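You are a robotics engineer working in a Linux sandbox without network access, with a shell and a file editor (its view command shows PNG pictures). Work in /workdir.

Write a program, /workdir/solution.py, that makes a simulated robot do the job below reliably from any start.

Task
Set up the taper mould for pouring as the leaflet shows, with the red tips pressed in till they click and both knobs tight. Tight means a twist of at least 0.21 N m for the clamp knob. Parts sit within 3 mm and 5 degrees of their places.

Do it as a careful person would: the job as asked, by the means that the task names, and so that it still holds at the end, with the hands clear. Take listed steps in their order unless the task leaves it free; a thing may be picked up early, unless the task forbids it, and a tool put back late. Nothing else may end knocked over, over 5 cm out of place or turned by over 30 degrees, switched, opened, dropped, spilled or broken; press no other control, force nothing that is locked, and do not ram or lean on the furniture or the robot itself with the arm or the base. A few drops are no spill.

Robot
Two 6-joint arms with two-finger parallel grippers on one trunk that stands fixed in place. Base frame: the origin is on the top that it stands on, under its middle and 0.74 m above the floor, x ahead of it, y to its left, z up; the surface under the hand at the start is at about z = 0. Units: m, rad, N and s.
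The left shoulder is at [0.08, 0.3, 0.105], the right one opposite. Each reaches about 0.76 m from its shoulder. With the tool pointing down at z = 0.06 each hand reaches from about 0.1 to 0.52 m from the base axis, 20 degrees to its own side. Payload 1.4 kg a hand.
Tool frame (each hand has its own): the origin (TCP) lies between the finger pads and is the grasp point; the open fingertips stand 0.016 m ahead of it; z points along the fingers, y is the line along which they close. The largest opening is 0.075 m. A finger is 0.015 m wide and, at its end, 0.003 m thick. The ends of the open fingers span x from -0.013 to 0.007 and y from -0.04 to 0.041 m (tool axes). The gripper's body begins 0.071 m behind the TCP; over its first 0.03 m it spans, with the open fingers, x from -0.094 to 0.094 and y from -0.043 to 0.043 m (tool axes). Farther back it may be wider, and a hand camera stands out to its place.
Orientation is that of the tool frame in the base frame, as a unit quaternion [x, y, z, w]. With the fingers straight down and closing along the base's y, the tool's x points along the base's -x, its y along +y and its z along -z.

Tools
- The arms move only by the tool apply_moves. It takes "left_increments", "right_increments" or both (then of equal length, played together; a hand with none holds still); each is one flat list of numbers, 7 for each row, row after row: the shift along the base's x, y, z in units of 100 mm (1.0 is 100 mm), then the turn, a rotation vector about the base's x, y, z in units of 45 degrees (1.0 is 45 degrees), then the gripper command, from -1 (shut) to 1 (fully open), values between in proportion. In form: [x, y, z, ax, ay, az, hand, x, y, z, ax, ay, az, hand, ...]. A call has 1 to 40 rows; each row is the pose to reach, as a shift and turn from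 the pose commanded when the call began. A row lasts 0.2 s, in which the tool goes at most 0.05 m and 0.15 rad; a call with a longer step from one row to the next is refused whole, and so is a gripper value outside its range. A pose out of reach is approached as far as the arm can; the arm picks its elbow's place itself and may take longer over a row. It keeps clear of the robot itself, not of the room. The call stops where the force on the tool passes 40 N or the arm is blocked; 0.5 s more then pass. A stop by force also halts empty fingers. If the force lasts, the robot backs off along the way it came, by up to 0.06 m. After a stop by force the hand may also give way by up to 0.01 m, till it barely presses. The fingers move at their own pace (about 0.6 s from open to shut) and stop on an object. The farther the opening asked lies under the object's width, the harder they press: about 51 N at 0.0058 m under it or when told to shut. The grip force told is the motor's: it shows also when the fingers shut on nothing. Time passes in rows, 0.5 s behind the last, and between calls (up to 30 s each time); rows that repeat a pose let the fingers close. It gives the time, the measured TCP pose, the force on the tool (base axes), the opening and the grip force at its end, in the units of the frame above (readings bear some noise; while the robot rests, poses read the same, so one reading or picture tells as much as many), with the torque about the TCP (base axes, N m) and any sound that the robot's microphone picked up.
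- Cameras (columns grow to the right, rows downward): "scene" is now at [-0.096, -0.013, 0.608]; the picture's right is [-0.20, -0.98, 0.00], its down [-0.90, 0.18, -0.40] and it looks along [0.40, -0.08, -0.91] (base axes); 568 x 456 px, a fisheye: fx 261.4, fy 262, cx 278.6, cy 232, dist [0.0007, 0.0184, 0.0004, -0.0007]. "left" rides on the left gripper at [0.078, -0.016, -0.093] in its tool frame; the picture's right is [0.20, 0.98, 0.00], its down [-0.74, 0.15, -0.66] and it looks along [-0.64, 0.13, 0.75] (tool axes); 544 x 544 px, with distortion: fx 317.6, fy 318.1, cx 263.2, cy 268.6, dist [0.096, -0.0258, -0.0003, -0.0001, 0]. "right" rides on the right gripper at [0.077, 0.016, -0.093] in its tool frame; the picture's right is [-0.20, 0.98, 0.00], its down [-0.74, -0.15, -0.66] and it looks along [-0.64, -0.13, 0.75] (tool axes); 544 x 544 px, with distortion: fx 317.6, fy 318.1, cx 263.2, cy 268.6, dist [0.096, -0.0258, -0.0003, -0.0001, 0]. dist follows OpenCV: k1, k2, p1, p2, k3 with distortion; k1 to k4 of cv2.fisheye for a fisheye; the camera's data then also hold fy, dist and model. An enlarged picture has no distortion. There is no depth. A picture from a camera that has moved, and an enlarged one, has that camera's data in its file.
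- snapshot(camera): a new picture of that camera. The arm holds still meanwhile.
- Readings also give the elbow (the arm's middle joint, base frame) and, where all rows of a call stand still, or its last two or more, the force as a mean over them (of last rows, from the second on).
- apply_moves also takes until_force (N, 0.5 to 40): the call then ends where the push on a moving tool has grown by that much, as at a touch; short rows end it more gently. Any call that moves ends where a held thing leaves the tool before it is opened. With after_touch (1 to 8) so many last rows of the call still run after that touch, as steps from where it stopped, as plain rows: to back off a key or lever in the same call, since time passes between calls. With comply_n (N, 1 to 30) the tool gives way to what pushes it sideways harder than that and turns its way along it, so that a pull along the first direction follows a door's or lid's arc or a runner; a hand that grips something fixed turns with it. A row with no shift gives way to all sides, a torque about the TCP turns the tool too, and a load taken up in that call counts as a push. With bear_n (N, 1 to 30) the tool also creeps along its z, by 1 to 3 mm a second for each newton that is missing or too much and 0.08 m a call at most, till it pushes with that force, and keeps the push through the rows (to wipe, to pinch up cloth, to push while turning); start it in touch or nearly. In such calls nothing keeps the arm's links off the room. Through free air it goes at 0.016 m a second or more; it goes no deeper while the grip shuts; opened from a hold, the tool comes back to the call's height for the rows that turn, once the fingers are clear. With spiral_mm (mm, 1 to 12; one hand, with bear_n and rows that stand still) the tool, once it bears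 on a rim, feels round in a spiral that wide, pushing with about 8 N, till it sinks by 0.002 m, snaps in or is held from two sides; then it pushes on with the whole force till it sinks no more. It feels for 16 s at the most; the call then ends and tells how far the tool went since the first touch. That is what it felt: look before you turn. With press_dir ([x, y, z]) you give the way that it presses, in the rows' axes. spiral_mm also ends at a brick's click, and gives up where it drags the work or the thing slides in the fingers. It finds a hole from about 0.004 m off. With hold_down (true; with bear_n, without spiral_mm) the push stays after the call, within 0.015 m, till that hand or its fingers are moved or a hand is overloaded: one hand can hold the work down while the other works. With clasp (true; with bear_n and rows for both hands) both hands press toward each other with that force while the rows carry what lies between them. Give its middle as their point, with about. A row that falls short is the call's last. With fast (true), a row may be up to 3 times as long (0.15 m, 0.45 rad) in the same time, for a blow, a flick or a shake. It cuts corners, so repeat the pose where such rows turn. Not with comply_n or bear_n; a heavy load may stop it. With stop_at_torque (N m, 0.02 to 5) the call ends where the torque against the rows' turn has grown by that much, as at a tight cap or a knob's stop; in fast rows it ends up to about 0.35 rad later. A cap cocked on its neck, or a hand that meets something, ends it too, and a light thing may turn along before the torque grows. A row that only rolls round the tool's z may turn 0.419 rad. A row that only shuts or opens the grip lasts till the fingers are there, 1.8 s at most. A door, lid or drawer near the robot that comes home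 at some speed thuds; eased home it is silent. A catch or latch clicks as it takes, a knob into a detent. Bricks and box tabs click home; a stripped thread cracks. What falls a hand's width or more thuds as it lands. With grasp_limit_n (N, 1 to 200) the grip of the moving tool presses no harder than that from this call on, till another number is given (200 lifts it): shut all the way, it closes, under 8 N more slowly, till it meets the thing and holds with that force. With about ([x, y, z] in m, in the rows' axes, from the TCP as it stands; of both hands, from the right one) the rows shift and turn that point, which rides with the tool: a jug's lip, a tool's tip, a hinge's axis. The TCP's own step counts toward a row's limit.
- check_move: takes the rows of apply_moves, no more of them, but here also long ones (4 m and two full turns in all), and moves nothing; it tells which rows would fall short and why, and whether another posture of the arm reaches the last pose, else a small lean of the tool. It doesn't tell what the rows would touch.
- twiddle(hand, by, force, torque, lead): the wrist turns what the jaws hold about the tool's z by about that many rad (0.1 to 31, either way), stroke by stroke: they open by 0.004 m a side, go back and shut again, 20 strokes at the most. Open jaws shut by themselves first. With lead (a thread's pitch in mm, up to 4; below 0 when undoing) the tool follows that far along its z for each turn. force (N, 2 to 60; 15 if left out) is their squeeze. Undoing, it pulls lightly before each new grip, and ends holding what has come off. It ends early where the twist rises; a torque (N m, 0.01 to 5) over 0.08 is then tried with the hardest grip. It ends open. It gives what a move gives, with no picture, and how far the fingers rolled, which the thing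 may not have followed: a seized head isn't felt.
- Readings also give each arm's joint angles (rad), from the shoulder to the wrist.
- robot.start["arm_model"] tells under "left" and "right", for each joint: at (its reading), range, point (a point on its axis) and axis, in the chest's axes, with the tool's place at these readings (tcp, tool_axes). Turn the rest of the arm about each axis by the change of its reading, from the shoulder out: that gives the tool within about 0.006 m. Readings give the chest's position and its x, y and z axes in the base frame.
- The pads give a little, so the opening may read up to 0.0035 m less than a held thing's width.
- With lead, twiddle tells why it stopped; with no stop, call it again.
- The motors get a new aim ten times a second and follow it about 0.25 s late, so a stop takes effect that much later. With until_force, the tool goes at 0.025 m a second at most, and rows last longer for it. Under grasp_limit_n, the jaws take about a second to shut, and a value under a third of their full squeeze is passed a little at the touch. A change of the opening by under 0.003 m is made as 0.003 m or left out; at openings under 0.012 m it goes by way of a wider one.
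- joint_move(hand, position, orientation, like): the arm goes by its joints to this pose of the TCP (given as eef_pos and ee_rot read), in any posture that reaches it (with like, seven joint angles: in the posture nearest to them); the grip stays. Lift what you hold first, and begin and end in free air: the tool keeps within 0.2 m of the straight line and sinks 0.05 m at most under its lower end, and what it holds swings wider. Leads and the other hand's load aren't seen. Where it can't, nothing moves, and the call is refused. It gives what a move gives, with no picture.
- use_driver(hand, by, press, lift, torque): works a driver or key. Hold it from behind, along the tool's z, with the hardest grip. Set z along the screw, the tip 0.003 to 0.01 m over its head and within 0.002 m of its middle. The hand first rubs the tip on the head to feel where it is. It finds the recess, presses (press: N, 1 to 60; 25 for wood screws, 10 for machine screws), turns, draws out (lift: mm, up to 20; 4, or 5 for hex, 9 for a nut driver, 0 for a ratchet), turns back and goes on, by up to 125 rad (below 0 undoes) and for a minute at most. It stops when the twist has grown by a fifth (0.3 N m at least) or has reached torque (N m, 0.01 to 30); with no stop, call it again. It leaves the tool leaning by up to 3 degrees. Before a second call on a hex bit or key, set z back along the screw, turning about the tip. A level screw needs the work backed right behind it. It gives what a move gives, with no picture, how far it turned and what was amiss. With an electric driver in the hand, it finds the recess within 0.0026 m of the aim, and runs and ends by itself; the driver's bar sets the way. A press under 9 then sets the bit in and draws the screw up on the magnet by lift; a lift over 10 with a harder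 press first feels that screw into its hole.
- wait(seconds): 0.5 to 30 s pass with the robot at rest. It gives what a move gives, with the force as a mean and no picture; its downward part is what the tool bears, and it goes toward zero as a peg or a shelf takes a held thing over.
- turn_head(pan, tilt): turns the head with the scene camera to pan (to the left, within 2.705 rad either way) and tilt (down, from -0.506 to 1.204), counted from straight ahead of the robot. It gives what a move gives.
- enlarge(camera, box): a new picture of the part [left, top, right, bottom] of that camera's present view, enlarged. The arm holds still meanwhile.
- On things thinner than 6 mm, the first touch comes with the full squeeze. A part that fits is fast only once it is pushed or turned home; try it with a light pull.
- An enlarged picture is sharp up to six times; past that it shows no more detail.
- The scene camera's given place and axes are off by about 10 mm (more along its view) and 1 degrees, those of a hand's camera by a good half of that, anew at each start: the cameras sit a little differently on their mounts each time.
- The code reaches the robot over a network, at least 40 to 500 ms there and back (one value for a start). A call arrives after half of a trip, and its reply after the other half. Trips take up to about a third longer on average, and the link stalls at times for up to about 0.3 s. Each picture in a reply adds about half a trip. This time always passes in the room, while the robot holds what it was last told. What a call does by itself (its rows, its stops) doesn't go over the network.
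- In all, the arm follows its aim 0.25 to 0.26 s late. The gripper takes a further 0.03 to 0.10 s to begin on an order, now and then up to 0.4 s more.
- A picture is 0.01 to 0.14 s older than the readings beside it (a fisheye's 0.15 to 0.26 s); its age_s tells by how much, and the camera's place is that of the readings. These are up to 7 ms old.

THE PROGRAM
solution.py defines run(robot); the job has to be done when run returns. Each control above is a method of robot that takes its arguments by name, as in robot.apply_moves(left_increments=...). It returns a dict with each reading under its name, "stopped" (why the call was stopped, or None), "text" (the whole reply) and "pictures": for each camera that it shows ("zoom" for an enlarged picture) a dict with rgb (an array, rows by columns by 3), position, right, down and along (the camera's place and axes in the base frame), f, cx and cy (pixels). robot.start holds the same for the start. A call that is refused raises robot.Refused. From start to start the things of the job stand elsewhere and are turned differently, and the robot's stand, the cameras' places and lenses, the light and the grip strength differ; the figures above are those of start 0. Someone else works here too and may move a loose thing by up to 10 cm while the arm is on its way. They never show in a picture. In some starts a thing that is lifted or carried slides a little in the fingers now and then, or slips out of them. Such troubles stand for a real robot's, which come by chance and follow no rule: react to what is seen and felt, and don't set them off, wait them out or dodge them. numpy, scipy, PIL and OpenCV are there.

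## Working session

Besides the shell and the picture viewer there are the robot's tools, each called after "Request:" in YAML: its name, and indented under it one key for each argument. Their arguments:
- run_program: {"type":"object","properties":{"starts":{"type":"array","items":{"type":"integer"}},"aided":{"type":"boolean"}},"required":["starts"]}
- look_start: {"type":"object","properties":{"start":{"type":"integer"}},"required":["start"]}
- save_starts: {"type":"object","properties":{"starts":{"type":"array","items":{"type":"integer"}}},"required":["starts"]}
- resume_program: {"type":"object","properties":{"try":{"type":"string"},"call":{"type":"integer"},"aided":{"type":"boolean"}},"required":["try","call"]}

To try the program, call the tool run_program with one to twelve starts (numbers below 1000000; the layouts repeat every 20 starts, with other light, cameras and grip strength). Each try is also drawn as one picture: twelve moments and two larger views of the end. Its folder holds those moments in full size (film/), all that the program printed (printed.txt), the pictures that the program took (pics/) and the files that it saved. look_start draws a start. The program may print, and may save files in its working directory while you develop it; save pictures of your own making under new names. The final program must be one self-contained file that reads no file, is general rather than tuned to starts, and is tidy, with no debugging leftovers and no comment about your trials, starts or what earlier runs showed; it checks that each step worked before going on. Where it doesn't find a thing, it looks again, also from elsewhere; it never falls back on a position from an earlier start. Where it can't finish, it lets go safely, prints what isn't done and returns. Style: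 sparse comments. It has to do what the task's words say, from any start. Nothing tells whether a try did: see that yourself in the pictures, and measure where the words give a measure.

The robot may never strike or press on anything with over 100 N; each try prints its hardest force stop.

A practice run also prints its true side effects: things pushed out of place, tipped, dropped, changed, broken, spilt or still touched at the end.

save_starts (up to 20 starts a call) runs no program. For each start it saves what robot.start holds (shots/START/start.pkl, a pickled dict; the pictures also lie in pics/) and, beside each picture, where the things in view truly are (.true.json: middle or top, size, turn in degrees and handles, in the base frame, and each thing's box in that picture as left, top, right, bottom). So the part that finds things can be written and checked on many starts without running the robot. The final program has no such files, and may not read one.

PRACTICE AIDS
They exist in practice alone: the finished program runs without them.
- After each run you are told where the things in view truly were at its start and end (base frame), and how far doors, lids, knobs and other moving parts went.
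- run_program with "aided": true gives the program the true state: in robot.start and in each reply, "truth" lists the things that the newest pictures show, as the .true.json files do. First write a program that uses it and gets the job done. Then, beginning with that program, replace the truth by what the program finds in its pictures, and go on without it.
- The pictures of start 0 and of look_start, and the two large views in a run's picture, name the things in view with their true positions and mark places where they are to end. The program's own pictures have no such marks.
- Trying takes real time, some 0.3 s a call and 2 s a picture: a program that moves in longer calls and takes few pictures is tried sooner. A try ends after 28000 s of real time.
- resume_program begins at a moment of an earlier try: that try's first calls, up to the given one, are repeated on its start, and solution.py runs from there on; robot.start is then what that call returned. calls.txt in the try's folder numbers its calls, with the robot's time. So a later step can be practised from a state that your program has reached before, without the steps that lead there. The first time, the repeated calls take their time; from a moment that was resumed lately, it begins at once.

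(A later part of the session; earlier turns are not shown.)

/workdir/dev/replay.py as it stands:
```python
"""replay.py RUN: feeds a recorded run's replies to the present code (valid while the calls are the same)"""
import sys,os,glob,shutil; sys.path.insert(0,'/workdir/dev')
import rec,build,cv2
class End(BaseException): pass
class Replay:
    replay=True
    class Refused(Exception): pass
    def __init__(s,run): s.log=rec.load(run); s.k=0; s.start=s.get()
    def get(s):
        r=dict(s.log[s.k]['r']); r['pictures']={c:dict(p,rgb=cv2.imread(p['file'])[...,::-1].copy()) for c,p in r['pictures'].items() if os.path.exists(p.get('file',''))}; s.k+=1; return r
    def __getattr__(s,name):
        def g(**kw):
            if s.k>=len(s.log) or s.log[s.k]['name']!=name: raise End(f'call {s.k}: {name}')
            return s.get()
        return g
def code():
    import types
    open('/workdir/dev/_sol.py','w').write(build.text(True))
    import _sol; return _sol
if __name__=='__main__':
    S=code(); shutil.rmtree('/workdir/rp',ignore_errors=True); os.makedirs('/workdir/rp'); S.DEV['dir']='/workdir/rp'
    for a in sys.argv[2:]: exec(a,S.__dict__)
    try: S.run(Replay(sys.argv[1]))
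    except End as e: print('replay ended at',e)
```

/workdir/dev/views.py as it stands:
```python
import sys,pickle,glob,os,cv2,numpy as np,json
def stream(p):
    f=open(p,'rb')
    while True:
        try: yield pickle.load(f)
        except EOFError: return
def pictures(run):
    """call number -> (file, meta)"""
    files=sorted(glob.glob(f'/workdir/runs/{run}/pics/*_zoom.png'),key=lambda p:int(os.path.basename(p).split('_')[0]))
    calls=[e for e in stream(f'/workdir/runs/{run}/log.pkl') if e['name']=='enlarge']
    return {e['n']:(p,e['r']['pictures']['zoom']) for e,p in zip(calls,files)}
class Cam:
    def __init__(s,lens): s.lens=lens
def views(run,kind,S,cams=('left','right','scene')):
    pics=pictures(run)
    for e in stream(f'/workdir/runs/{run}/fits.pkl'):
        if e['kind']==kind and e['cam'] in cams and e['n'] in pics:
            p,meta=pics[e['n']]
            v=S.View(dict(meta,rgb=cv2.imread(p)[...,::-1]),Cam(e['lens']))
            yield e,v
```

```bash
cd /workdir && cat src/2_parts.py
```

```text
# ---------------------------------------------------------------- the parts

# What marks the inner side of an edge, as weights on the relative change of red, green and blue.
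CUES = np.array([(0, 0, 0), (0.58, 0.58, 0.58), (-0.58, -0.58, -0.58), (1, -0.8, -0.2), (-1, 0.2, 0.8),
                 (0.4, 0.6, -1)], np.float32)
ANY, LIGHT, DARK, RED, BLUE, GOLD = range(6)
FAR, NEAR = 1, -1
EDGE = np.dtype([("point", float, 3), ("along", float, 3), ("inward", float, 3), ("cue", int), ("weight", float),
                 ("side", int)])


def edge_points(points, along, inward, cue, weight, side=0):
    edges = np.zeros(len(points), EDGE)
    for name, value in zip(EDGE.names, (points * MM, along, inward, cue, weight, side)):
        edges[name] = value
    return edges


class Shape:
    """Edges and solids in a part's own frame, given in millimetres; z is up from its foot."""

    def __init__(self):
        self.edges, self.rods, self.solids = np.zeros(0, EDGE), [], []

    def add(self, *columns):
        self.edges = np.concatenate([self.edges, edge_points(*columns)])
        return self

    def line(self, a, b, inward, cue, weight=1.0, side=0):
        a, b = np.array(a, float), np.array(b, float)
        n = round(1.8 * math.sqrt(length(b - a)))
        return self.add(a + (b - a) * ((np.arange(n) + 0.5) / n)[:, None], unit(b - a), inward, cue, weight, side)

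    def frame(self, x, y, z, cue, weight=1.0, side=0):
        for s in (-1, 1):
            self.line((-x, s * y, z), (x, s * y, z), (0, -s, 0), cue, weight, side)
            self.line((s * x, -y, z), (s * x, y, z), (-s, 0, 0), cue, weight, side)
        return self

    def ring(self, x, z, r, cue, weight=1.0, side=0, lobes=0.0):
        n = 56 if lobes else 8 + round(1.6 * r)
        a = (np.arange(n) + 0.5) * 2 * math.pi / n
        out = np.stack([np.cos(a), np.sin(a), 0 * a], 1)
        P = (r - lobes * np.cos(8 * a))[:, None] * out + [x, 0, z]
        return self.add(P, unit(np.roll(P, -1, 0) - np.roll(P, 1, 0)), -out, cue, weight, side)

    def rod(self, x, z0, z1, r, cue, weight=1.0):
        """The two sides of an upright cylinder."""
        self.rods.append((x, np.linspace(z0, z1, 4 + round((z1 - z0) / 6))[1:-1], r, cue, weight))
        return self

    def box(self, x0, x1, y0, y1, z0, z1):
        low, high = np.array([x0, y0, z0]) * MM, np.array([x1, y1, z1]) * MM
        self.solids.append(((low + high) / 2, (high - low) / 2, False))
        return self

    def drum(self, x, z0, z1, r, y=0.0):
        self.solids.append((np.array([x, y, (z0 + z1) / 2]) * MM, np.array([r, r, (z1 - z0) / 2]) * MM, True))
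        return self

    def outline(self, eye):
        """The edges that face the eye."""
        rays = eye - self.edges["point"]
        facing = (rays * self.edges["inward"]).sum(1) * rays[:, 2]
        found = [self.edges[self.edges["side"] * facing >= 0]]
        for (x, zs, r, cue, weight), s in itertools.product(self.rods, (-1, 1)):
            d = eye[:2] / MM - [x, 0]
            a = math.atan2(d[1], d[0]) + s * math.acos(r / max(length(d), r))
            out = np.array([math.cos(a), math.sin(a), 0])
            found.append(edge_points(r * out + [x, 0, 0] + zs[:, None] * UP, UP, -out, cue, weight))
        return np.concatenate(found)

    def hides(self, P, eye, grow):
        """Which points have a solid, grown by that much, between them and the eye."""
        D = np.where(np.abs(eye - P) < 1e-9, 1e-9, eye - P)
        hidden = np.zeros(len(P), bool)
        for centre, half, drum in self.solids:
            a, b = (centre - half - grow - P) / D, (centre + half + grow - P) / D
            enter, leave = np.maximum(np.minimum(a, b).max(1), 0), np.minimum(np.maximum(a, b).min(1), 1)
            if drum:
                o, d = (P - centre)[:, :2], D[:, :2]
                nearest = np.clip(-(o * d).sum(1) / (d * d).sum(1), enter, leave)
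                leave = np.where(length(o + nearest[:, None] * d) < half[0] + grow, leave, -1)
            hidden |= enter < leave
        return hidden

    def distance(self, P):
        nearest = np.ones(len(P))
        for centre, half, drum in self.solids:
            d = np.abs(P - centre) - half
            if drum:
                d = np.stack([length((P - centre)[:, :2]) - half[0], d[:, 2]], 1)
            nearest = np.minimum(nearest, length(np.maximum(d, 0)) + np.minimum(d.max(1), 0))
        return nearest

    def bounds(self):
        return (np.min([centre - half for centre, half, _ in self.solids], 0),
                np.max([centre + half for centre, half, _ in self.solids], 0))

    def skin(self):
        """A few points on the solids' surfaces."""
        points = []
        for centre, half, drum in self.solids:
            steps = [np.linspace(-h, h, 2 + int(h / 0.012)) * (0.8 if drum and k < 2 else 1) for k, h in enumerate(half)]
            points += [centre + p for p in itertools.product(*steps)]
        return np.array(points)


ROW, POSTS = (-80, -40, 0, 40, 80), (-148, 148)


def base_shape():
    s = Shape().box(-170, 170, -40, 40, 0, 12).frame(170, 40, 11.6, BLUE, 1, FAR).frame(170, 40, 0.4, BLUE, 0.6, NEAR)
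    for x in POSTS:
        s.drum(x, 12, 66, 7).drum(x, 66, 132.5, 4).ring(x, 66, 7, LIGHT).rod(x, 14, 66, 7, ANY, 0.3)
        s.rod(x, 70, 122, 4, ANY, 0.3).rod(x, 123, 132, 4, LIGHT).ring(x, 132.5, 3, LIGHT, 1, FAR)
    for x in ROW:
        s.ring(x, 12, 16, DARK)
    return s


def tip_shape():
    s = Shape().drum(0, 0, 24, 15.1).rod(0, 1, 23, 15.1, RED).ring(0, 24, 13.1, ANY, 0.7, NEAR)
    return s.ring(0, 23.4, 15.1, RED, 1, FAR).ring(0, 0.4, 15, RED, 0.7, NEAR)


def brace_shape():
    s = Shape().box(-165, 165, -21.7, 21.7, 0, 9).frame(165, 21.7, 8.8, ANY, 1, FAR)
    s.frame(165, 21.7, 8.8, LIGHT, 0.4, NEAR).frame(165, 21.7, 0.2, ANY, 0.4, NEAR)
    for x in POSTS:
        s.ring(x, 9, 4.6, DARK)
    for x in ROW:
        s.ring(x, 9, 12.5, DARK, 0.7)
    return s


def tube_shape():
    s = Shape().drum(0, 0, 99.2, 12).ring(0, 99.15, 12, LIGHT, 1, FAR).ring(0, 100, 9.55, DARK)
    return s.rod(0, 2, 96, 12, ANY, 0.3).ring(0, 0.8, 11.9, ANY, 0.3, NEAR)


def trough_shape():
    s = Shape().box(-165, 165, -26, 26, 6, 10).box(-96, 96, -16, 16, 0, 6)
    for k in (-1, 1):
        s.box(-108, 108, k * 24.5 - 1.5, k * 24.5 + 1.5, 10, 28).box(k * 106.5 - 1.5, k * 106.5 + 1.5, -26, 26, 10, 27)
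        s.line((k * 165, -26, 10), (k * 165, 26, 10), (-k, 0, 0), LIGHT).ring(k * 148, 10, 4.3, DARK)
        s.line((-108, k * 26, 27.8), (108, k * 26, 27.8), (0, -k, 0), LIGHT)
        s.line((-105, k * 23, 28), (105, k * 23, 28), (0, k, 0), LIGHT, 0.3)
        for y in (-26, 26):
            s.line((k * 110, y, 9.8), (k * 165, y, 9.8), (0, -y / 26, 0), LIGHT)
            s.line((k * 108, y, 11), (k * 108, y, 27), (-k, 0, 0), ANY, 0.4)
    for x in ROW:
        s.ring(x, 10, 9, DARK)
    return s


def knob_shape():
    s = Shape().drum(0, 12, 23, 15.3).drum(0, 23, 24.5, 13.5).drum(0, 0, 12, 9.9)
    s.rod(0, 12, 23, 16.06, DARK, 0.4).rod(0, 0, 12, 9.94, DARK).ring(0, 0, 9.94, DARK, 0.7, NEAR)
    s.ring(0, 25, 14.3, DARK, 1, FAR, 0.69).ring(0, 25, 14.3, ANY, 0.5, NEAR, 0.69)
    return s.ring(0, 12, 15.8, DARK, 0.6, NEAR, 0.61)


def bridge_shape():
    s = Shape().box(-114, 114, -8, 8, 0, 12).frame(114, 8, 12, GOLD, 1, FAR).frame(114, 8, 12, LIGHT, 1, NEAR)
    for x in ROW:
        s.ring(x, 12, 4.05, ANY, 0.7)
    return s


def pin_shape():
    s = Shape().drum(0, 134.6, 154, 7).drum(0, 0, 134.6, 1.4).rod(0, 135, 153, 7, ANY).rod(0, 0, 130, 1.4, ANY, 0.6)
    return s.ring(0, 153.7, 6.8, ANY, 1, FAR).ring(0, 134.8, 6.9, ANY, 1, NEAR)


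def robot_shape():
    s = Shape().drum(0, 0, 90, 55).drum(-15, 90, 330, 42).drum(-60, 330, 700, 75)
    for y in (-300, 300):
        s.box(22, 98, y - 102, y + 102, 0, 6).drum(60, 0, 140, 46, y)
    return s


class Kind:
    """A sort of part. Lengths come in mm.

    period: the turn after which it looks the same; stand: the height of its foot where it waits;
    holds: (x, z) of the places to grip it, and their drawback; draw: the lift that frees it; seats: (x, z)
    of its foot on its guide; ledge: the height over its seat at which it enters; play: how far it can shift there;
    squeeze and press: the grip and the push that it takes (N); rests: its tilts after a fall (degrees);
    least: the share of its edges that a picture has to show.
    """

    def __init__(self, name, shape, count=1, period=math.pi, stand=0, width=0, weight=0.0, holds=(), draw=12,
                 guide=None, seats=(), ledge=0, play=0.3, squeeze=45, press=12, rests=(), least=0.45):
        self.name, self.shape, self.count, self.period, self.weight = name, shape, count, period, weight
        self.stand, self.width, self.draw, self.ledge = stand * MM, width * MM, draw * MM, ledge * MM
        self.holds, self.seats = ([np.array([x, 0, z]) * MM for x, z, *_ in places] for places in (holds, seats))
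        self.drawbacks = [hold[2] for hold in holds]
        self.guide, self.long, self.play, self.squeeze, self.press = guide, period == math.pi, play, squeeze, press
        self.corners, self.skin = np.array(list(itertools.product(*zip(*shape.bounds())))), shape.skin()
        self.core, self.rests, self.least = shape.solids[0][0], [tilt * DEG for tilt in rests], least

    def resting(self, x, y, yaw, tilt=0.0, ground=0.0):
        """Its pose on the ground at that tilt, with its core over a point."""
        R = spin(2, yaw) @ spin(1, tilt)
        lowest = min(R[2] @ centre - np.abs(R[2]) @ half for centre, half, _ in self.shape.solids)
        return pose(np.r_[[x, y] - R[:2] @ self.core, ground - lowest], R)


BASE = Kind("base", base_shape(), stand=2.8)
RACK = Kind("tube rack", Shape().box(-122, 122, -24, 24, 0, 10))
BLOCK = Kind("pin block", Shape().box(-116, 116, -26, 26, 0, 52), least=0.1)
SHADOW = Kind("finished mould", Shape().box(-165, 165, -26, 26, 0, 120))
REST = Kind("brace rest", Shape().box(-121, -109, -32, 32, 0, 12).box(109, 121, -32, 32, 0, 12).box(-109, 109, -6, 6, 0, 4))
TIP = Kind("tip", tip_shape(), 5, 0, width=31, weight=0.15, holds=[(0, 23.5, 0)],
           guide=BASE, seats=[(x, 5.2) for x in ROW], ledge=6.8, play=0.1, squeeze=14, press=30, rests=(0, 90, 180))
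BRACE = Kind("brace", brace_shape(), stand=12, width=44, weight=0.7,
             holds=[(x, z, abs(x) / 180 + 0.4 * (z > 8)) for z in (8, 14) for x in range(-90, 91, 30)],
             guide=BASE, seats=[(0, 67)], ledge=64.5, rests=(0,))
TUBE = Kind("tube", tube_shape(), 5, 0, stand=10, width=24, weight=0.5, holds=[(0, 86, 0), (0, 76, 0.6)], draw=45,
            guide=BRACE, seats=[(x, -47.8) for x in ROW], ledge=56.8, squeeze=60, press=22, rests=(0, 90))
TROUGH = Kind("trough", trough_shape(), width=52, weight=2.5, holds=[(x, 23, abs(x) / 50) for x in range(-60, 61, 20)],
              guide=BASE, seats=[(0, 113.2)], ledge=13.3)
KNOB = Kind("knob", knob_shape(), 2, math.pi / 4, width=31, weight=0.2, holds=[(0, 19, 0)],
            guide=BASE, seats=[(x, 130.6) for x in POSTS], ledge=1.9, squeeze=30, press=5, rests=(0, 66, 90, 180))
BRIDGE = Kind("bridge", bridge_shape(), width=16, weight=0.4,
              holds=[(x, z, (x / 45) ** 2 + 4 * (z > 13)) for z in (12.5, 14.5) for x in range(-88, 89, 22)],
              guide=TROUGH, seats=[(0, 19.3)], ledge=8.7, play=0.6, press=8)
PIN = Kind("pin", pin_shape(), 5, 0, stand=8, width=14, weight=0.1, holds=[(0, 147, 0)], draw=52,
           guide=BRIDGE, seats=[(x, -122.6) for x in ROW], ledge=134.6, press=6, rests=(88,), least=0.55)
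ORDER = (TIP, BRACE, TUBE, TROUGH, KNOB, BRIDGE, PIN)
KINDS = (BASE, RACK, BLOCK, REST, SHADOW) + ORDER
# What waits in a holder, at what pitch, and how far it may lean there (degrees).
HOLDERS = {RACK: (TUBE, 0.048, 0.5), BLOCK: (PIN, 0.045, 1.5)}
```

```bash
cd /workdir && cat src/3_vision.py
```

```text
# ---------------------------------------------------------------- fitting edge models to pictures

class View:
    """An enlarged picture and the camera that took it."""

    def __init__(self, picture, camera):
        self.rgb, self.camera = np.asarray(picture["rgb"]), camera
        self.nominal, self.c = picture["f"], np.array([picture["cx"], picture["cy"]])
        self.size = np.array(self.rgb.shape[1::-1])
        self.soft = cv2.GaussianBlur(self.rgb.astype(np.float32), (0, 0), 0.8)
        small = cv2.pyrDown(self.soft)
        level = cv2.GaussianBlur(small, (0, 0), 2) + 14
        self.slopes = [cv2.Sobel(small, -1, 1 - k, k) / 4 / level for k in (0, 1)]

    @property
    def f(self):
        return self.nominal * (1 + self.camera.lens)

    def pixel(self, P):
        return self.c + self.f * P[..., :2] / np.maximum(P[..., 2:], 0.005)

    def inside(self, uv, border=3):
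        return ((uv > border) & (uv < self.size - 1 - border)).all(-1)

    def sample(self, uv, image=None):
        uv = uv.astype(np.float32)
        return cv2.remap(self.soft if image is None else image, uv[..., 0], uv[..., 1], cv2.INTER_LINEAR,
                         borderMode=cv2.BORDER_REPLICATE)

    def project(self, M, x, edges):
        """Pixels and inward normals of edges, how they shift with x (pose and lens), and pixels per metre."""
        M = M @ step(x)
        P = at(M, edges["point"])
        depth = np.maximum(P[:, 2:], 0.005)
        p, scale = P[:, :2] / depth, self.f * (1 + x[6]) / depth
        along, inward = ((d[:, :2] - p * d[:, 2:]) for d in (edges[k] @ M[:3, :3].T for k in ("along", "inward")))
        normal = unit(along[:, ::-1] * [1, -1])
        normal *= np.where((normal * inward).sum(1) < 0, -1, 1)[:, None]
        g = (np.c_[normal, -(normal * p).sum(1)] * scale) @ M[:3, :3]
        J = np.c_[g, np.cross(edges["point"], g), self.f * (normal * p).sum(1)]
        return self.c + scale * depth * p, normal, J, scale[:, 0]

    def nearest_edges(self, uv, normal, cue, reach):
        """Offset to the likeliest edge along each normal, and its strength."""
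        s = np.arange(-2 * reach - 4, 2 * reach + 5) / 2
        line, side = uv[:, None] + s[None, :, None] * normal[:, None], normal[:, None, ::-1] * [1.2, -1.2]
        colour = (self.sample(line) + self.sample(line + side) + self.sample(line - side)) / 3
        level = ndimage.uniform_filter1d(colour, 21, axis=1, mode="nearest")[:, 4:-4] + 14
        slope, s = (colour[:, 6:-2] - colour[:, 2:-6]) / level, s[5:-5]
        e = np.where(cue[:, None] == ANY, length(slope), np.einsum("nsk,nk->ns", slope, CUES[cue]))
        mid = e[:, 1:-1]
        peak = (mid >= e[:, :-2]) & (mid > e[:, 2:]) & (mid > 0.03)
        n, k = np.arange(len(uv)), (peak * np.minimum(mid, 0.5) * np.exp(-(s / reach) ** 2)).argmax(1)
        a, b, c = e[n, k], e[n, k + 1], e[n, k + 2]
        return s[k] + 0.25 * np.clip((c - a) / np.maximum(2 * b - a - c, 1e-9), -1, 1), b * peak[n, k]

    def responses(self, keys, blur):
        """For each cue and direction, the strongest such edge near each pixel of the halved picture."""
        maps, size = [], 2 * round(blur / 2) + 1
        for cue, k in zip(*np.divmod(keys, 12)):
            slope = self.slopes[0] * math.cos(k * math.pi / 6) + self.slopes[1] * math.sin(k * math.pi / 6)
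            e = np.clip(length(slope) * 0.7 if cue == ANY else slope @ CUES[cue], 0.04, 0.3) - 0.04
            maps.append(np.pad(cv2.blur(cv2.dilate(e, np.ones((size, size))), (size, size)), 1))
        return np.array(maps) / 0.26

    def guesses(self, M, C, edges, rng):
        """A few likely values of x, from a cloud of tries that narrows round by round."""
        edges = edges[rng.permutation(len(edges))[:110]]
        _, normal, J, _ = self.project(M, np.zeros(7), edges)
        L = np.linalg.cholesky(C)
        spread = np.percentile(length(J @ L), 80)
        if spread < 2:
            return [np.zeros(7)]
        turn = np.rint(np.arctan2(normal[:, 1], normal[:, 0]) * 6 / math.pi).astype(int) % 12
        keys, which = np.unique(edges["cue"] * 12 + turn, return_inverse=True)
        Z, blur = 1.3 * rng.normal(size=(2000, 7)), spread / 2
        shape = np.linalg.inv(np.linalg.cholesky((J @ L).T @ (J @ L) / len(J) + blur ** 2 * np.eye(7)))
        while True:
            X = Z @ L.T
            R = M[:3, :3] @ Rotation.from_rotvec(X[:, 3:6]).as_matrix()
            uv = self.pixel(edges["point"] @ R.transpose(0, 2, 1) + at(M, X[:, :3])[:, None])
            maps = self.responses(keys, max(blur, 2))
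            u, v = (np.clip(uv[..., k] / 2 + 1.5, 0, maps.shape[2 - k] - 1).astype(int) for k in (0, 1))
            score = maps[which, v, u] @ edges["weight"] / edges["weight"].sum() - 0.003 * (Z * Z).sum(1)
            Z = Z[np.argsort(-score)[:80]]
            if blur < 2.5:
                break
            Z = np.vstack([Z, np.repeat(Z, 12, 0) + 0.7 * blur * rng.normal(size=(960, 7)) @ shape])
            blur /= 2
        found = [np.zeros(7)]
        for x in Z @ L.T:
            if len(found) < 4 and all(np.abs(J @ (x - other)).max() > 4 for other in found):
                found.append(x)
        return found

    def track(self, M, x, C, edges, reaches):
        """Refines x. Also gives the share of the edges found, and the fit as rows A with A x = z."""
        prior = linalg.block_diag(np.linalg.inv(C), 1.0)
        for reach in reaches:
            uv, normal, J, scale = self.project(M, x, edges)
            blur = np.hypot(0.45, 0.13 * MM * scale)
            reach = round(reach * max(1, np.median(blur)))
            d, strength = self.nearest_edges(uv, normal, edges["cue"], reach)
            trust = edges["weight"] * np.minimum(strength / 0.2, 1) * self.inside(uv)
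            J = np.c_[J, 0.7 * blur]
            d, y = d + J[:, :7] @ x, np.r_[x, 0]
            for _ in range(3):
                w = trust / (1 + ((d - J @ y) / (0.4 * reach)) ** 2) ** 2
                w = w / blur ** 2 / (1 + w.sum() / 40)
                y = np.linalg.solve(prior + J.T @ (J * w[:, None]), J.T @ (w * d))
            x = y[:7]
        hits = (np.abs(d - J @ y) < np.hypot(0.8, 0.4 * MM * scale)) & (strength > 0.06) & self.inside(uv)
        info, pull = J.T @ (J * w[:, None]), J.T @ (w * d)
        share = info[:7, 7] / (info[7, 7] + 1)
        values, vectors = np.linalg.eigh(info[:7, :7] - np.outer(share, info[7, :7]))
        roots = np.sqrt(np.maximum(values, 1e-6))
        return (x, np.average(hits, weights=edges["weight"]), roots[:, None] * vectors.T,
                vectors.T @ (pull[:7] - share * pull[7]) / roots)


# ---------------------------------------------------------------- what is known, and how well

def doubt(*sd):
    """Doubt about a pose, as the root of its covariance, from three shifts (mm) and three turns (degrees)."""
    return np.diag(np.multiply(sd, np.repeat([MM, DEG], 3)))


def spread(shift, turn, lift=None, tilt=None):
    """The same for a thing that stands; lift and tilt default to shift and turn."""
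    lift, tilt = shift if lift is None else lift, turn if tilt is None else tilt
    return doubt(shift, shift, lift, tilt, tilt, turn)


class Belief:
    """One Gaussian over the errors of all arms, cameras and parts."""

    def __init__(self):
        self.P, self.owners = np.zeros((0, 0)), []

    def add(self, owner, sd):
        n = len(self.P)
        self.P = linalg.block_diag(self.P, np.diag(np.square(sd)))
        self.owners.append(owner)
        return np.arange(n, len(self.P))

    def fade(self, slots, keep, C):
        self.P[slots] *= keep
        self.P[:, slots] *= keep
        self.P[np.ix_(slots, slots)] += C

    def surprise(self, H, miss, R):
        return miss @ np.linalg.solve(H @ self.P @ H.T + R, miss)

    def update(self, measure, R):
        """Iterated Kalman step; measure() gives the Jacobian and the miss for the present state."""
        total = np.zeros(len(self.P))
        for _ in range(3):
            H, miss = measure()
            gain = np.linalg.solve(H @ self.P @ H.T + R, H @ self.P).T
            dx = gain @ (miss + H @ total) - total
            total += dx
            for owner in self.owners:
                owner.nudge(dx[owner.slots])
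        P = self.P - gain @ (H @ self.P)
        self.P = (P + P.T) / 2


class Frame:
    """Something rigid whose pose T in its parent's frame is uncertain."""

    def __init__(self, belief, T, sd, parent=None):
        self.belief, self.T, self.parent = belief, T, parent
        self.slots = belief.add(self, sd)

    def world(self):
        return self.parent.world() @ self.T if self.parent else self.T

    def motion(self):
        """How the errors move it, as a twist in the base frame."""
        J = self.parent.motion() if self.parent else np.zeros((6, len(self.belief.P)))
        J[:, self.slots[:6]] += adjoint(self.world())
        return J

    def against(self, other):
        """How the errors move it against another frame, in its own axes."""
        return adjoint(inv(self.world())) @ (self.motion() - (other.motion() if other else 0))

    def nudge(self, dx):
        self.T = self.T @ step(dx)

    def loosen(self, A):
        self.belief.fade(self.slots[:6], 1, A @ A.T)

    def attach(self, parent):
        T, F = self.world(), np.eye(len(self.belief.P))
        F[self.slots] = self.against(parent)
        self.belief.P = F @ self.belief.P @ F.T
        self.parent, self.T = parent, inv(parent.world()) @ T if parent else T

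    def constrain(self, residual, sd):
        """Takes in that residual(T) is about zero."""
        def measure():
            H, miss = np.zeros((len(sd), len(self.belief.P))), -residual(self.T)
            H[:, self.slots] = np.transpose([residual(self.T @ step(1e-6 * e)) + miss for e in np.eye(6)]) / 1e-6
            return H, miss

        self.belief.update(measure, np.diag(np.square(sd)))


def toppled(T):
    return tilt_of(T) > 15 * DEG


class Body(Frame):
    def __init__(self, belief, kind):
        super().__init__(belief, pose(), np.zeros(6))
        self.kind, self.known, self.seated, self.sure = kind, False, False, False
        self.strayed, self.failures = False, 0

    def lies(self):
        return self.parent is None and toppled(self.T)

    def own(self, A):
        """Doubt in the body's axes; for one that lies, it is given in the table's."""
        return adjoint(pose(self.kind.core, self.T[:3, :3].T)) @ A if self.lies() else A

    def loosen(self, A):
        super().loosen(self.own(A))

    def put(self, T, A, parent=None):
        self.T, self.parent, self.known = T, parent, True
        self.belief.fade(self.slots, 0, 0)
        self.loosen(A)

    def lose(self):
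        self.known, self.strayed = False, True

    def found(self):
        return self.known and (not isinstance(self.parent, Body) or self.parent.found())

    def middle(self):
        return self.corners().mean(0)

    def corners(self):
        return at(self.world(), self.kind.corners)


def camera_pose(picture):
    u, _, vt = np.linalg.svd(np.array([picture[k] for k in ("right", "down", "along")], float).T)
    return pose(picture["position"], u @ vt)


class Camera(Frame):
    def __init__(self, belief, name, picture, arm=None):
        T = inv(arm.sent) @ camera_pose(picture) if arm else camera_pose(picture)
        super().__init__(belief, T, np.r_[np.diag(spread(5, 0.6, 9) if arm else spread(9, 1, 15)), 0.004], arm)
        self.name, self.lens, self.size = name, 0.0, np.array(np.shape(picture["rgb"])[1::-1])
        self.f, self.c, self.k = picture["f"], np.array([picture["cx"], picture["cy"]]), picture["dist"][:2]
        self.fisheye = picture.get("model") == "fisheye"

    def nudge(self, dx):
        super().nudge(dx)
        self.lens += dx[6]

    def pixel(self, points, T=None):
        """Where points lie in the plain, distorted picture."""
        P = at(inv(self.world() if T is None else T), points)
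        a = np.minimum(np.arctan2(length(P[..., :2]), P[..., 2]), 1.3 if self.fisheye else 0.95)
        r = a if self.fisheye else np.tan(a)
        return self.c + self.f * unit(P[..., :2]) * (r * (1 + self.k[0] * r ** 2 + self.k[1] * r ** 4))[..., None]

    def box(self, points, border):
        """The square of the plain picture that takes in the points."""
        uv = np.clip(self.pixel(points), 0, self.size)
        side = np.clip(np.ptp(uv, axis=0).max() + 2 * border, self.size[0] / (6 if self.fisheye else 3), self.size.min())
        corner = np.clip((uv.min(0) + uv.max(0) - side) / 2, 0, self.size - side)
        return [int(v) for v in (*corner, *(corner + side))]
```

```bash
cd /workdir && cat dev/hooks.py dev/ed.py dev/build.py dev/fake.py
```

```text
# ================================================================ dev hooks
import os, pickle, time, sys
np.set_printoptions(precision=2, suppress=True, linewidth=200)
OPT = {}
DEV = dict(rec=None, log=None, k=0, dir='.')


def note(*a):
    if DEV['log'] is None:
        DEV['log'] = open(DEV['dir'] + '/notes.txt', 'w')
    r = DEV['rec']
    print(f'[{r.n} {r.t:.0f}s]' if r else '', *a, file=DEV['log'], flush=True)


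def trace(view, body, M, x, edges, shown, share, surprise, A, z):
    DEV['k'] += 1
    arm = view.camera.parent
    with open(DEV['dir'] + '/fits.pkl', 'ab') as f:
        pickle.dump(dict(k=DEV['k'], n=DEV['rec'].n, cam=view.camera.name, kind=body.kind.name, slot=int(body.slots[0]), M=M, x=x, A=A, z=z, lens=view.camera.lens, share=share, shown=shown, world=body.world(), camT=view.camera.T,
                         q=arm and arm.q, way=arm and arm.way, sent=arm and arm.sent, held=bool(arm and arm.held), truth=DEV['rec'].truth), f)
    note(f'  see#{DEV["k"]} {view.camera.name} {body.kind.name} n={len(edges)} shown={shown:.2f} share={share:.2f} chi={surprise:.0f}',
         (x[:3] / MM).round(1), (x[3:6] / DEG).round(1))
    if share > 0.4:
        uv, normal, J, scale = view.project(M, x, edges)
        d, s = view.nearest_edges(uv, normal, edges['cue'], max(3, round(np.median(scale) * 1.2 * MM)))
        with open(DEV['dir'] + '/res.pkl', 'ab') as f:
            pickle.dump((DEV['k'], view.camera.name, body.kind.name, edges, (d / scale / MM).astype('f4'), s.astype('f4'), scale.astype('f4')), f)
    if OPT.get('draw', True):
        im = view.rgb[..., ::-1].copy()
        for X, c in ((np.zeros(7), (255, 0, 255)), (x, (0, 255, 0))):
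            for p in view.project(M, X, edges)[0]:
                if np.abs(p).max() < 2000:
                    cv2.circle(im, tuple(np.rint(p * 8).astype(int).tolist()), 7, c, -1, cv2.LINE_AA, 3)
        cv2.imwrite(f'{DEV["dir"]}/see{DEV["k"]:04d}.jpg', im, [cv2.IMWRITE_JPEG_QUALITY, 80])


NAMES = dict(base='mould base', tip='mould tip', brace='tube brace', tube='mould tube', trough='pouring trough',
             knob='clamp knob', bridge='wick bridge', pin='wick pin')


def state(room, only=None):
    truth = DEV['rec'].truth
    for b in room.bodies():
        if only is not None and b not in only:
            continue
        m = b.middle()
        c = [t for t in truth if t['name'] == NAMES.get(b.kind.name)]
        t = min(c, key=lambda t: length(t['centre'] - m)) if c else None
        sd = np.sqrt(np.diag(b.against(None) @ room.belief.P @ b.against(None).T))
        note('   ', b.kind.name, (m / MM).round(1), 'yaw %.1f tilt %.1f' % (yaw_of(b.world()) / DEG, tilt_of(b.world()) / DEG), 'sd', (sd[:3] / MM).round(1),
             *(('true', (np.array(t['centre']) / MM).round(), t['yaw'], t['tilt']) if t and length(t['centre'] - m) < 0.05 else ()))


class Rec:
    def __init__(s, robot):
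        s.r, s.Refused, s.start, s.n, s.t, s.truth = robot, robot.Refused, robot.start, 0, 0.0, []
        s.f = None if type(robot).__name__ == 'Replay' else open('log.pkl', 'wb')
        DEV['rec'] = s
        s.put('start', {}, robot.start)

    def put(s, name, kw, r):
        s.t = r.get('time', s.t)
        t = r.get('truth')
        if t:
            s.truth = t['things'] if isinstance(t, dict) else t
        if s.f:
            d = dict(r, pictures={c: dict(p, rgb=None) for c, p in r.get('pictures', {}).items()})
            pickle.dump(dict(n=s.n, name=name, kw=kw, r=d, tag=''), s.f)
            s.f.flush()

    def __getattr__(s, name):
        if name.startswith('__'):
        f = getattr(s.r, name)

        def g(**kw):
            r = f(**kw)
            s.n += 1
            if s.n > OPT.get('cap', 2500):
                raise SystemError('call cap')
            s.put(name, kw, r)
            return r
        return g


def sounds(r):
    return [l for l in r['text'].splitlines() if not l.startswith(('left', 'right', 'time', 'chest', 'head'))] or ''


def true_of(body):
    m = body.middle()
    c = [t for t in DEV['rec'].truth if t['name'] == NAMES.get(body.kind.name) and length(t['centre'] - m) < 0.02]
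    return ('true', c[0]['centre'], c[0]['foot_top_z'], c[0]['tilt']) if c else ()


def _ids():
    g = globals()
    return {k: v for k, v in g.items() if isinstance(v, Kind) or k in ('Job', 'Room', 'Finder', 'Belief', 'Arm', 'Camera', 'Body', 'Shape', 'Frame', 'View', 'Survey', 'Way', 'Thread', 'Linkage')}


def checkpoint(job, kind, extra=None):
    job.extra = extra
    ids = {id(v): k for k, v in _ids().items()}
    ids[id(job.robot)] = 'robot'

    class P(pickle.Pickler):
        def persistent_id(s, o):
            return ids.get(id(o))
    ids[id(job.finder.first)] = 'first'
    for a in job.room.arms:
        a.reply = dict(a.reply, pictures={})
    with open(f'{DEV["dir"]}/cp{DEV["rec"].n:04d}.pkl', 'wb') as f:
        P(f).dump(job)
    if OPT.get('until') == kind.name:
        raise Trouble('until ' + kind.name)


def halt():
    DEV['troubles'] = DEV.get('troubles', 0) + 1
    if DEV['troubles'] >= OPT.get('troubles', 99):
        raise Trouble('too many troubles')


def load_checkpoint(path, robot):
    ids = dict(_ids(), robot=robot, first=True)

    class U(pickle.Unpickler):
        def persistent_load(s, k):
            return ids[k]
    return U(open(path, 'rb')).load()


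def resume(robot):
    if 'cp' not in OPT:
        return False
    job = load_checkpoint(OPT['cp'], robot)
    robot.n = int(OPT['cp'][-8:-4])
    try:
        (OPT.get('then') or Job.assemble)(job)
    except Trouble as trouble:
        print("Not done:", trouble)
    return True


def sub(p,a,b):
    p='/workdir/'+(p if '/' in p else __import__('glob').glob(f'/workdir/src/{p}_*.py')[0][9:])
    t=open(p).read(); assert t.count(a)==1,(p,t.count(a),a); open(p,'w').write(t.replace(a,b))
def cut(p,a,b,new):
    p='/workdir/'+(p if '/' in p else __import__('glob').glob(f'/workdir/src/{p}_*.py')[0][9:])
    t=open(p).read(); i=t.index(a); j=t.index(b,i) if b else len(t); open(p,'w').write(t[:i]+new+t[j:])
"""build.py [dev]: concatenate src into solution.py; without dev, lines marked '# dev' are dropped"""
import sys,glob
def text(dev):
    t=''.join(open(f).read() for f in sorted(glob.glob('/workdir/src/[0-9]_*.py')))
    if not dev: return ''.join(l for l in t.splitlines(True) if not l.rstrip().endswith('# dev'))
    return t+open('/workdir/dev/hooks.py').read()+open('/workdir/dev/inject.py').read()
if __name__=='__main__':
    dev=len(sys.argv)>1
    t=text(dev)+''.join('\n'+a for a in sys.argv[2:])+('\n' if dev else '')
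    compile(t,'solution.py','exec'); open('/workdir/solution.py','w').write(t); print(len(t.splitlines()),'lines')
"""fake.py LAYOUT [slip call numbers]: kinematic stand-in, vision always says yes"""
from t_p import *
import traceback
class Fake:
    class Refused(Exception): pass
    def __init__(s,job):
        s.job=job; s.T={a.hand:a.ideal.fk(a.q) for a in job.room.arms}; s.gap={h:.05 for h in s.T}; s.t=0; s.n=0; s.strokes=0; s.slips=[]
        s.start=s.reply()
    def reply(s,stopped=None):
        r=dict(time=s.t,stopped=stopped,text='',pictures={})
        for h,T in s.T.items():
            q=Linkage(h).ik(T,-.05); assert q is not None,(h,T)
            r.update({h+'_eef_pos':T[:3,3],h+'_ee_rot':Rotation.from_matrix(T[:3,:3]).as_quat(),h+'_joint angles':np.insert(q,2,0),h+'_finger_gap':s.gap[h],h+'_ft_force':[0,0,0],h+'_moment':[0,0,.5*(s.strokes>31)],h+'_grip_force':0})
        return r
    def apply_moves(s,**kw):
        s.n+=1
        for h in s.T:
            if h+'_increments' in kw:
                rows=np.reshape(kw[h+'_increments'],(-1,7)); x=rows[-1]; s.t+=.2*len(rows)+.5
                s.T[h]=pose(s.T[h][:3,3]+x[:3]/10,rot(x[3:6]*math.pi/4)@s.T[h][:3,:3])
                if x[6]>-1: s.gap[h]=(x[6]+1)/2*.075
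                elif 'grasp_limit_n' in kw:
                    p=at(s.T[h],PAD); b=min((b for b in s.job.room.bodies() if b.kind in ORDER and (not b.seated or b.kind is KNOB)),key=lambda b:b.kind.shape.distance(at(inv(b.world()),[p]))[0]); s.gap[h]=b.kind.width
                elif s.n in s.slips: s.gap[h]=0
        if 'stop_at_torque' in kw:
            s.strokes+=1
            if s.strokes>31: return s.reply('torque')
        return s.reply()
    def check_move(s,**kw): return dict(text="")
    def enlarge(s,camera,box):
        assert box[2]>box[0]
        return dict(pictures=dict(zoom=dict(rgb=np.zeros((64,64,3),'u1'),f=100,cx=32,cy=32)))
job=prepared(int(sys.argv[1])); f=Fake(job); f.slips=[int(a) for a in sys.argv[2:]]; r=Rec.__new__(Rec); r.__dict__.update(r=f,Refused=f.Refused,n=0,t=0,truth=[],f=None); DEV['rec']=r
job.robot=job.room.robot=r; del job.room.park
for a in job.room.arms: a.robot=r; a.sent=f.T[a.hand]; a.read(f.start); a.calibrated=True; a.lag*=0
S.STIFFNESS*=1e3
Room.check=lambda *a,**k: True
Finder.reconsider=lambda *a: False
S.checkpoint=lambda *a:0
t=time.time(); job.assemble(); job.finish(); job.report(); print(r.n,'calls',f.t,'s','cpu',time.time()-t)
```

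```bash
cd /workdir; cat dev/t_lag.py | head -40
```

```text
"""t_lag.py RUN a b: order minus reading per joint for each move"""
from replay import *
S=code(); globals().update({k:v for k,v in S.__dict__.items() if not k.startswith('__')})
run,a,b=sys.argv[1],int(sys.argv[2]),int(sys.argv[3])
f=open(f'/workdir/runs/{run}/log.pkl','rb'); sent={}; prev={}
def tcp(r,h): return pose(r[h+"_eef_pos"], Rotation.from_quat(r[h+"_ee_rot"]).as_matrix())
cps=sorted(glob.glob(f'/workdir/runs/{run}/cp*.pkl')); cp=[c for c in cps if int(c[-8:-4])<=a][-1]
job=load_checkpoint(cp,None)
for arm in job.room.arms: print(cp[-10:],arm.hand,'bias',arm.lag[:,0]/DEG,'fric',arm.lag[:,1]/DEG)
while True:
    try: e=pickle.load(f)
    except EOFError: break
    r,kw=e['r'],e['kw']
    if e['name']=='start': sent={h:tcp(r,h) for h in SIDE}
    if e['name']=='joint_move': sent[kw['hand']]=pose(kw['position'],Rotation.from_quat(kw['orientation']).as_matrix())
    if e['name']=='apply_moves':
        h='left' if 'left_increments' in kw else 'right'; x=np.reshape(kw[h+'_increments'],(-1,7))
        L=Linkage(h); T0=sent[h]; P=[pose(T0[:3,3]+v[:3]/10,rot(v[3:6]*math.pi/4)@T0[:3,:3]) for v in x]; sent[h]=P[-1]
        if r['stopped']: sent[h]=tcp(r,h)
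        q=L.ik(tcp(r,h),-.1); o=L.ik(P[-1],-.1)
        if a<=e['n']<=b and q is not None and o is not None:
            print(e['n'],h[0],'%2d'%len(x),'lag',(o-q)/DEG,'moved',(q-prev.get(h,q))/DEG,'gap %.0f'%(r[h+'_finger_gap']*1e3), 'q',q if len(sys.argv)>4 else '')
        if q is not None: prev[h]=q
```

```bash
cd /workdir && cat dev/t_s.py dev/t_p.py dev/calls.py; grep -l joint_move runs/03*/calls.txt | head -20
```

```text
"""t_s.py RUN...: the finder on recorded scene pictures (the recorded box nearest to the one asked for)"""
from replay import *
from views import *
import types,time
S=code(); globals().update({k:v for k,v in S.__dict__.items() if not k.startswith('__')}); DEV['dir']='/workdir/rp'
class Emu:
    class Refused(Exception): pass
    def __init__(s,run,a,b):
        s.log=list(stream(f'/workdir/runs/{run}/log.pkl')); s.pics=pictures(run); s.n=0; s.t=0; s.truth=[]
        s.looks=[e for e in s.log if e['name']=='enlarge' and e['kw']['camera']=='scene' and a<=e['n']<=b]
        for e in s.log:
            if e['n']<=b and e['r'].get('truth'):
                t=e['r']['truth']; s.truth=t['things'] if isinstance(t,dict) else t
        s.calls=0
    def enlarge(s,camera,box):
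        s.calls+=1; box=np.array(box)
        def cost(e):
            b=np.array(e['kw']['box']); return 5*(np.maximum(b[:2]-box[:2]-8,0).sum()+np.maximum(box[2:]-b[2:]-8,0).sum())+np.abs(b-box).sum()*.3
        e=min(s.looks,key=cost); p,meta=s.pics[e['n']]
        return dict(pictures=dict(zoom=dict(meta,rgb=cv2.imread(p)[...,::-1].copy())))
def fresh(run):
    log=list(stream(f'/workdir/runs/{run}/log.pkl'))
    k=next(e['n'] for e in log if e['name']=='snapshot'); end=next(e['n'] for e in log if e['n']>k and e['name']=='apply_moves')
    emu=Emu(run,k,end); DEV['rec']=emu
    emu.start=dict(log[0]['r'],pictures={c:dict(p,rgb=np.zeros((456,568,3) if c=='scene' else (544,544,3),'u1')) for c,p in log[0]['r']['pictures'].items()})
    job=Job(emu); room=job.room
    last=[e for e in log if e['n']<k and e['name']=='apply_moves'][-1]['r']
    for a in room.arms: a.read(last)
    head=camera_pose(log[k]['r']['pictures']['scene']); room.scene.T,room.head=head@inv(room.head)@room.scene.T,head; room.scene.loosen(spread(3,.4))
    return job,emu
if __name__=='__main__':
  for run in sys.argv[1:]:
    job,emu=fresh(run); room=job.room; t=time.time(); out=[]
    S.note=lambda *a: out.append(f'{a[1][:3]} {a[2]}') if a[0]=='FOUND' else 0; S.trace=lambda *a:0
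    sv=job.finder.scan(); sv.add_walls(); job.finder.find(sv,room.scene)
    print(run,emu.calls,len(emu.looks),'%.0fs'%(time.time()-t),*out,'MISSING',[b.kind.name for b in job.finder.missing((BASE,BLOCK,RACK)+ORDER)],flush=True)
"""t_p.py [layouts]: the planner alone on the frozen layouts"""
from replay import *
S=code(); globals().update({k:v for k,v in S.__dict__.items() if not k.startswith('__')}); DEV['dir']='/workdir/rp'
import time,types
LAY=pickle.load(open('/workdir/dev/layouts.pkl','rb'))
def prepared(k):
    job=Job(types.SimpleNamespace(start=pickle.load(open(f'/workdir/shots/{k}/start.pkl','rb')),Refused=KeyError,check_move=lambda **k:dict(text=""))); room=job.room
    room.park=lambda *a:0; room.walls.solids=LAY[k]['walls']
    for kind,g in room.parts.items():
        for b,(T,known) in zip(g,LAY[k]['parts'][kind.name]):
            if known: b.put(T,spread(1,1),b.parent)
    for a in room.arms: a.q=PARK.copy(); a.causes=a.causes_at(a.q); a.calibrated=True
    return job
if __name__=='__main__':
  for k in [int(a) for a in sys.argv[1:]] or range(20):
    job=prepared(k); room=job.room; out=[]; t=time.time()
    def put_down(arm,spot): job.b.put(spot,spread(1,1)); out.append(f"RELAY[{job.b.kind.name} {arm.hand[0]} {spot[:2,3]}]")
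    def pick(arm,body,G,draw): job.b,job.G=body,G
    def place(arm,guide,seat):
        b=job.b; out.append(f'{arm.hand[0]}{180-tilt_of(job.G)/DEG:.0f}'+(f'@{at(job.G,PAD)[0]/MM:.0f},{at(job.G,PAD)[2]/MM:.0f}' if b.kind.long else '')+(f'({job.c:.0f})' if job.c>6 else ''))
        b.put(seat,spread(1,1),guide); b.seated=True
    def note(*a):
        if a[0]=='==== PLAN': job.c=float(a[3].split()[1]); out.extend([f'<{job.c:.0f}>']*(job.c>DEAR and a[1]=='tip'))
    job.put_down,job.pick,job.place,S.note=put_down,pick,place,note; job.finder.search=lambda k:0
    for kind in ORDER:
        if kind is BRACE: job.make_room()
        out.append(kind.name[:3].upper())
        for _ in range(12):
            if not all(b.seated for b in room.parts[kind]):
                try: job.fit(kind)
                except Trouble as e: out.append('**X**'); break
    print(k,*out,'%.0fs'%(time.time()-t),flush=True)
import sys; sys.path.insert(0,'/workdir/dev')
import pickle,numpy as np
np.set_printoptions(precision=1,suppress=True,linewidth=200)
f=open(f'/workdir/runs/{sys.argv[1]}/log.pkl','rb'); a,b=int(sys.argv[2]),int(sys.argv[3]); base=None
while True:
    try: e=pickle.load(f)
    except EOFError: break
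    if a<=e['n']<=b and e['name']=='apply_moves':
        r,kw=e['r'],e['kw']; h='left' if 'left_increments' in kw else 'right'; rows=np.reshape(kw[h+'_increments'],(-1,7))
        print(e['n'],'%.1f'%r['time'],h[0],len(rows),'d',rows[-1,:3]*100,rows[-1,3:6]*45,'g %.2f'%rows[-1,6],{k:v for k,v in kw.items() if 'incr' not in k} or '','pos',np.array(r[h+'_eef_pos'])*1000,'F',r[h+'_ft_force'],'M',r[h+'_moment'],'gap %.1f'%(r[h+'_finger_gap']*1000),r[h+'_grip_force'],r['stopped'] or '')
runs/032_start30/calls.txt
runs/032_start32/calls.txt
runs/032_start38/calls.txt
runs/033_start40/calls.txt
runs/033_start46/calls.txt
runs/033_start49/calls.txt
runs/038_start91/calls.txt
```

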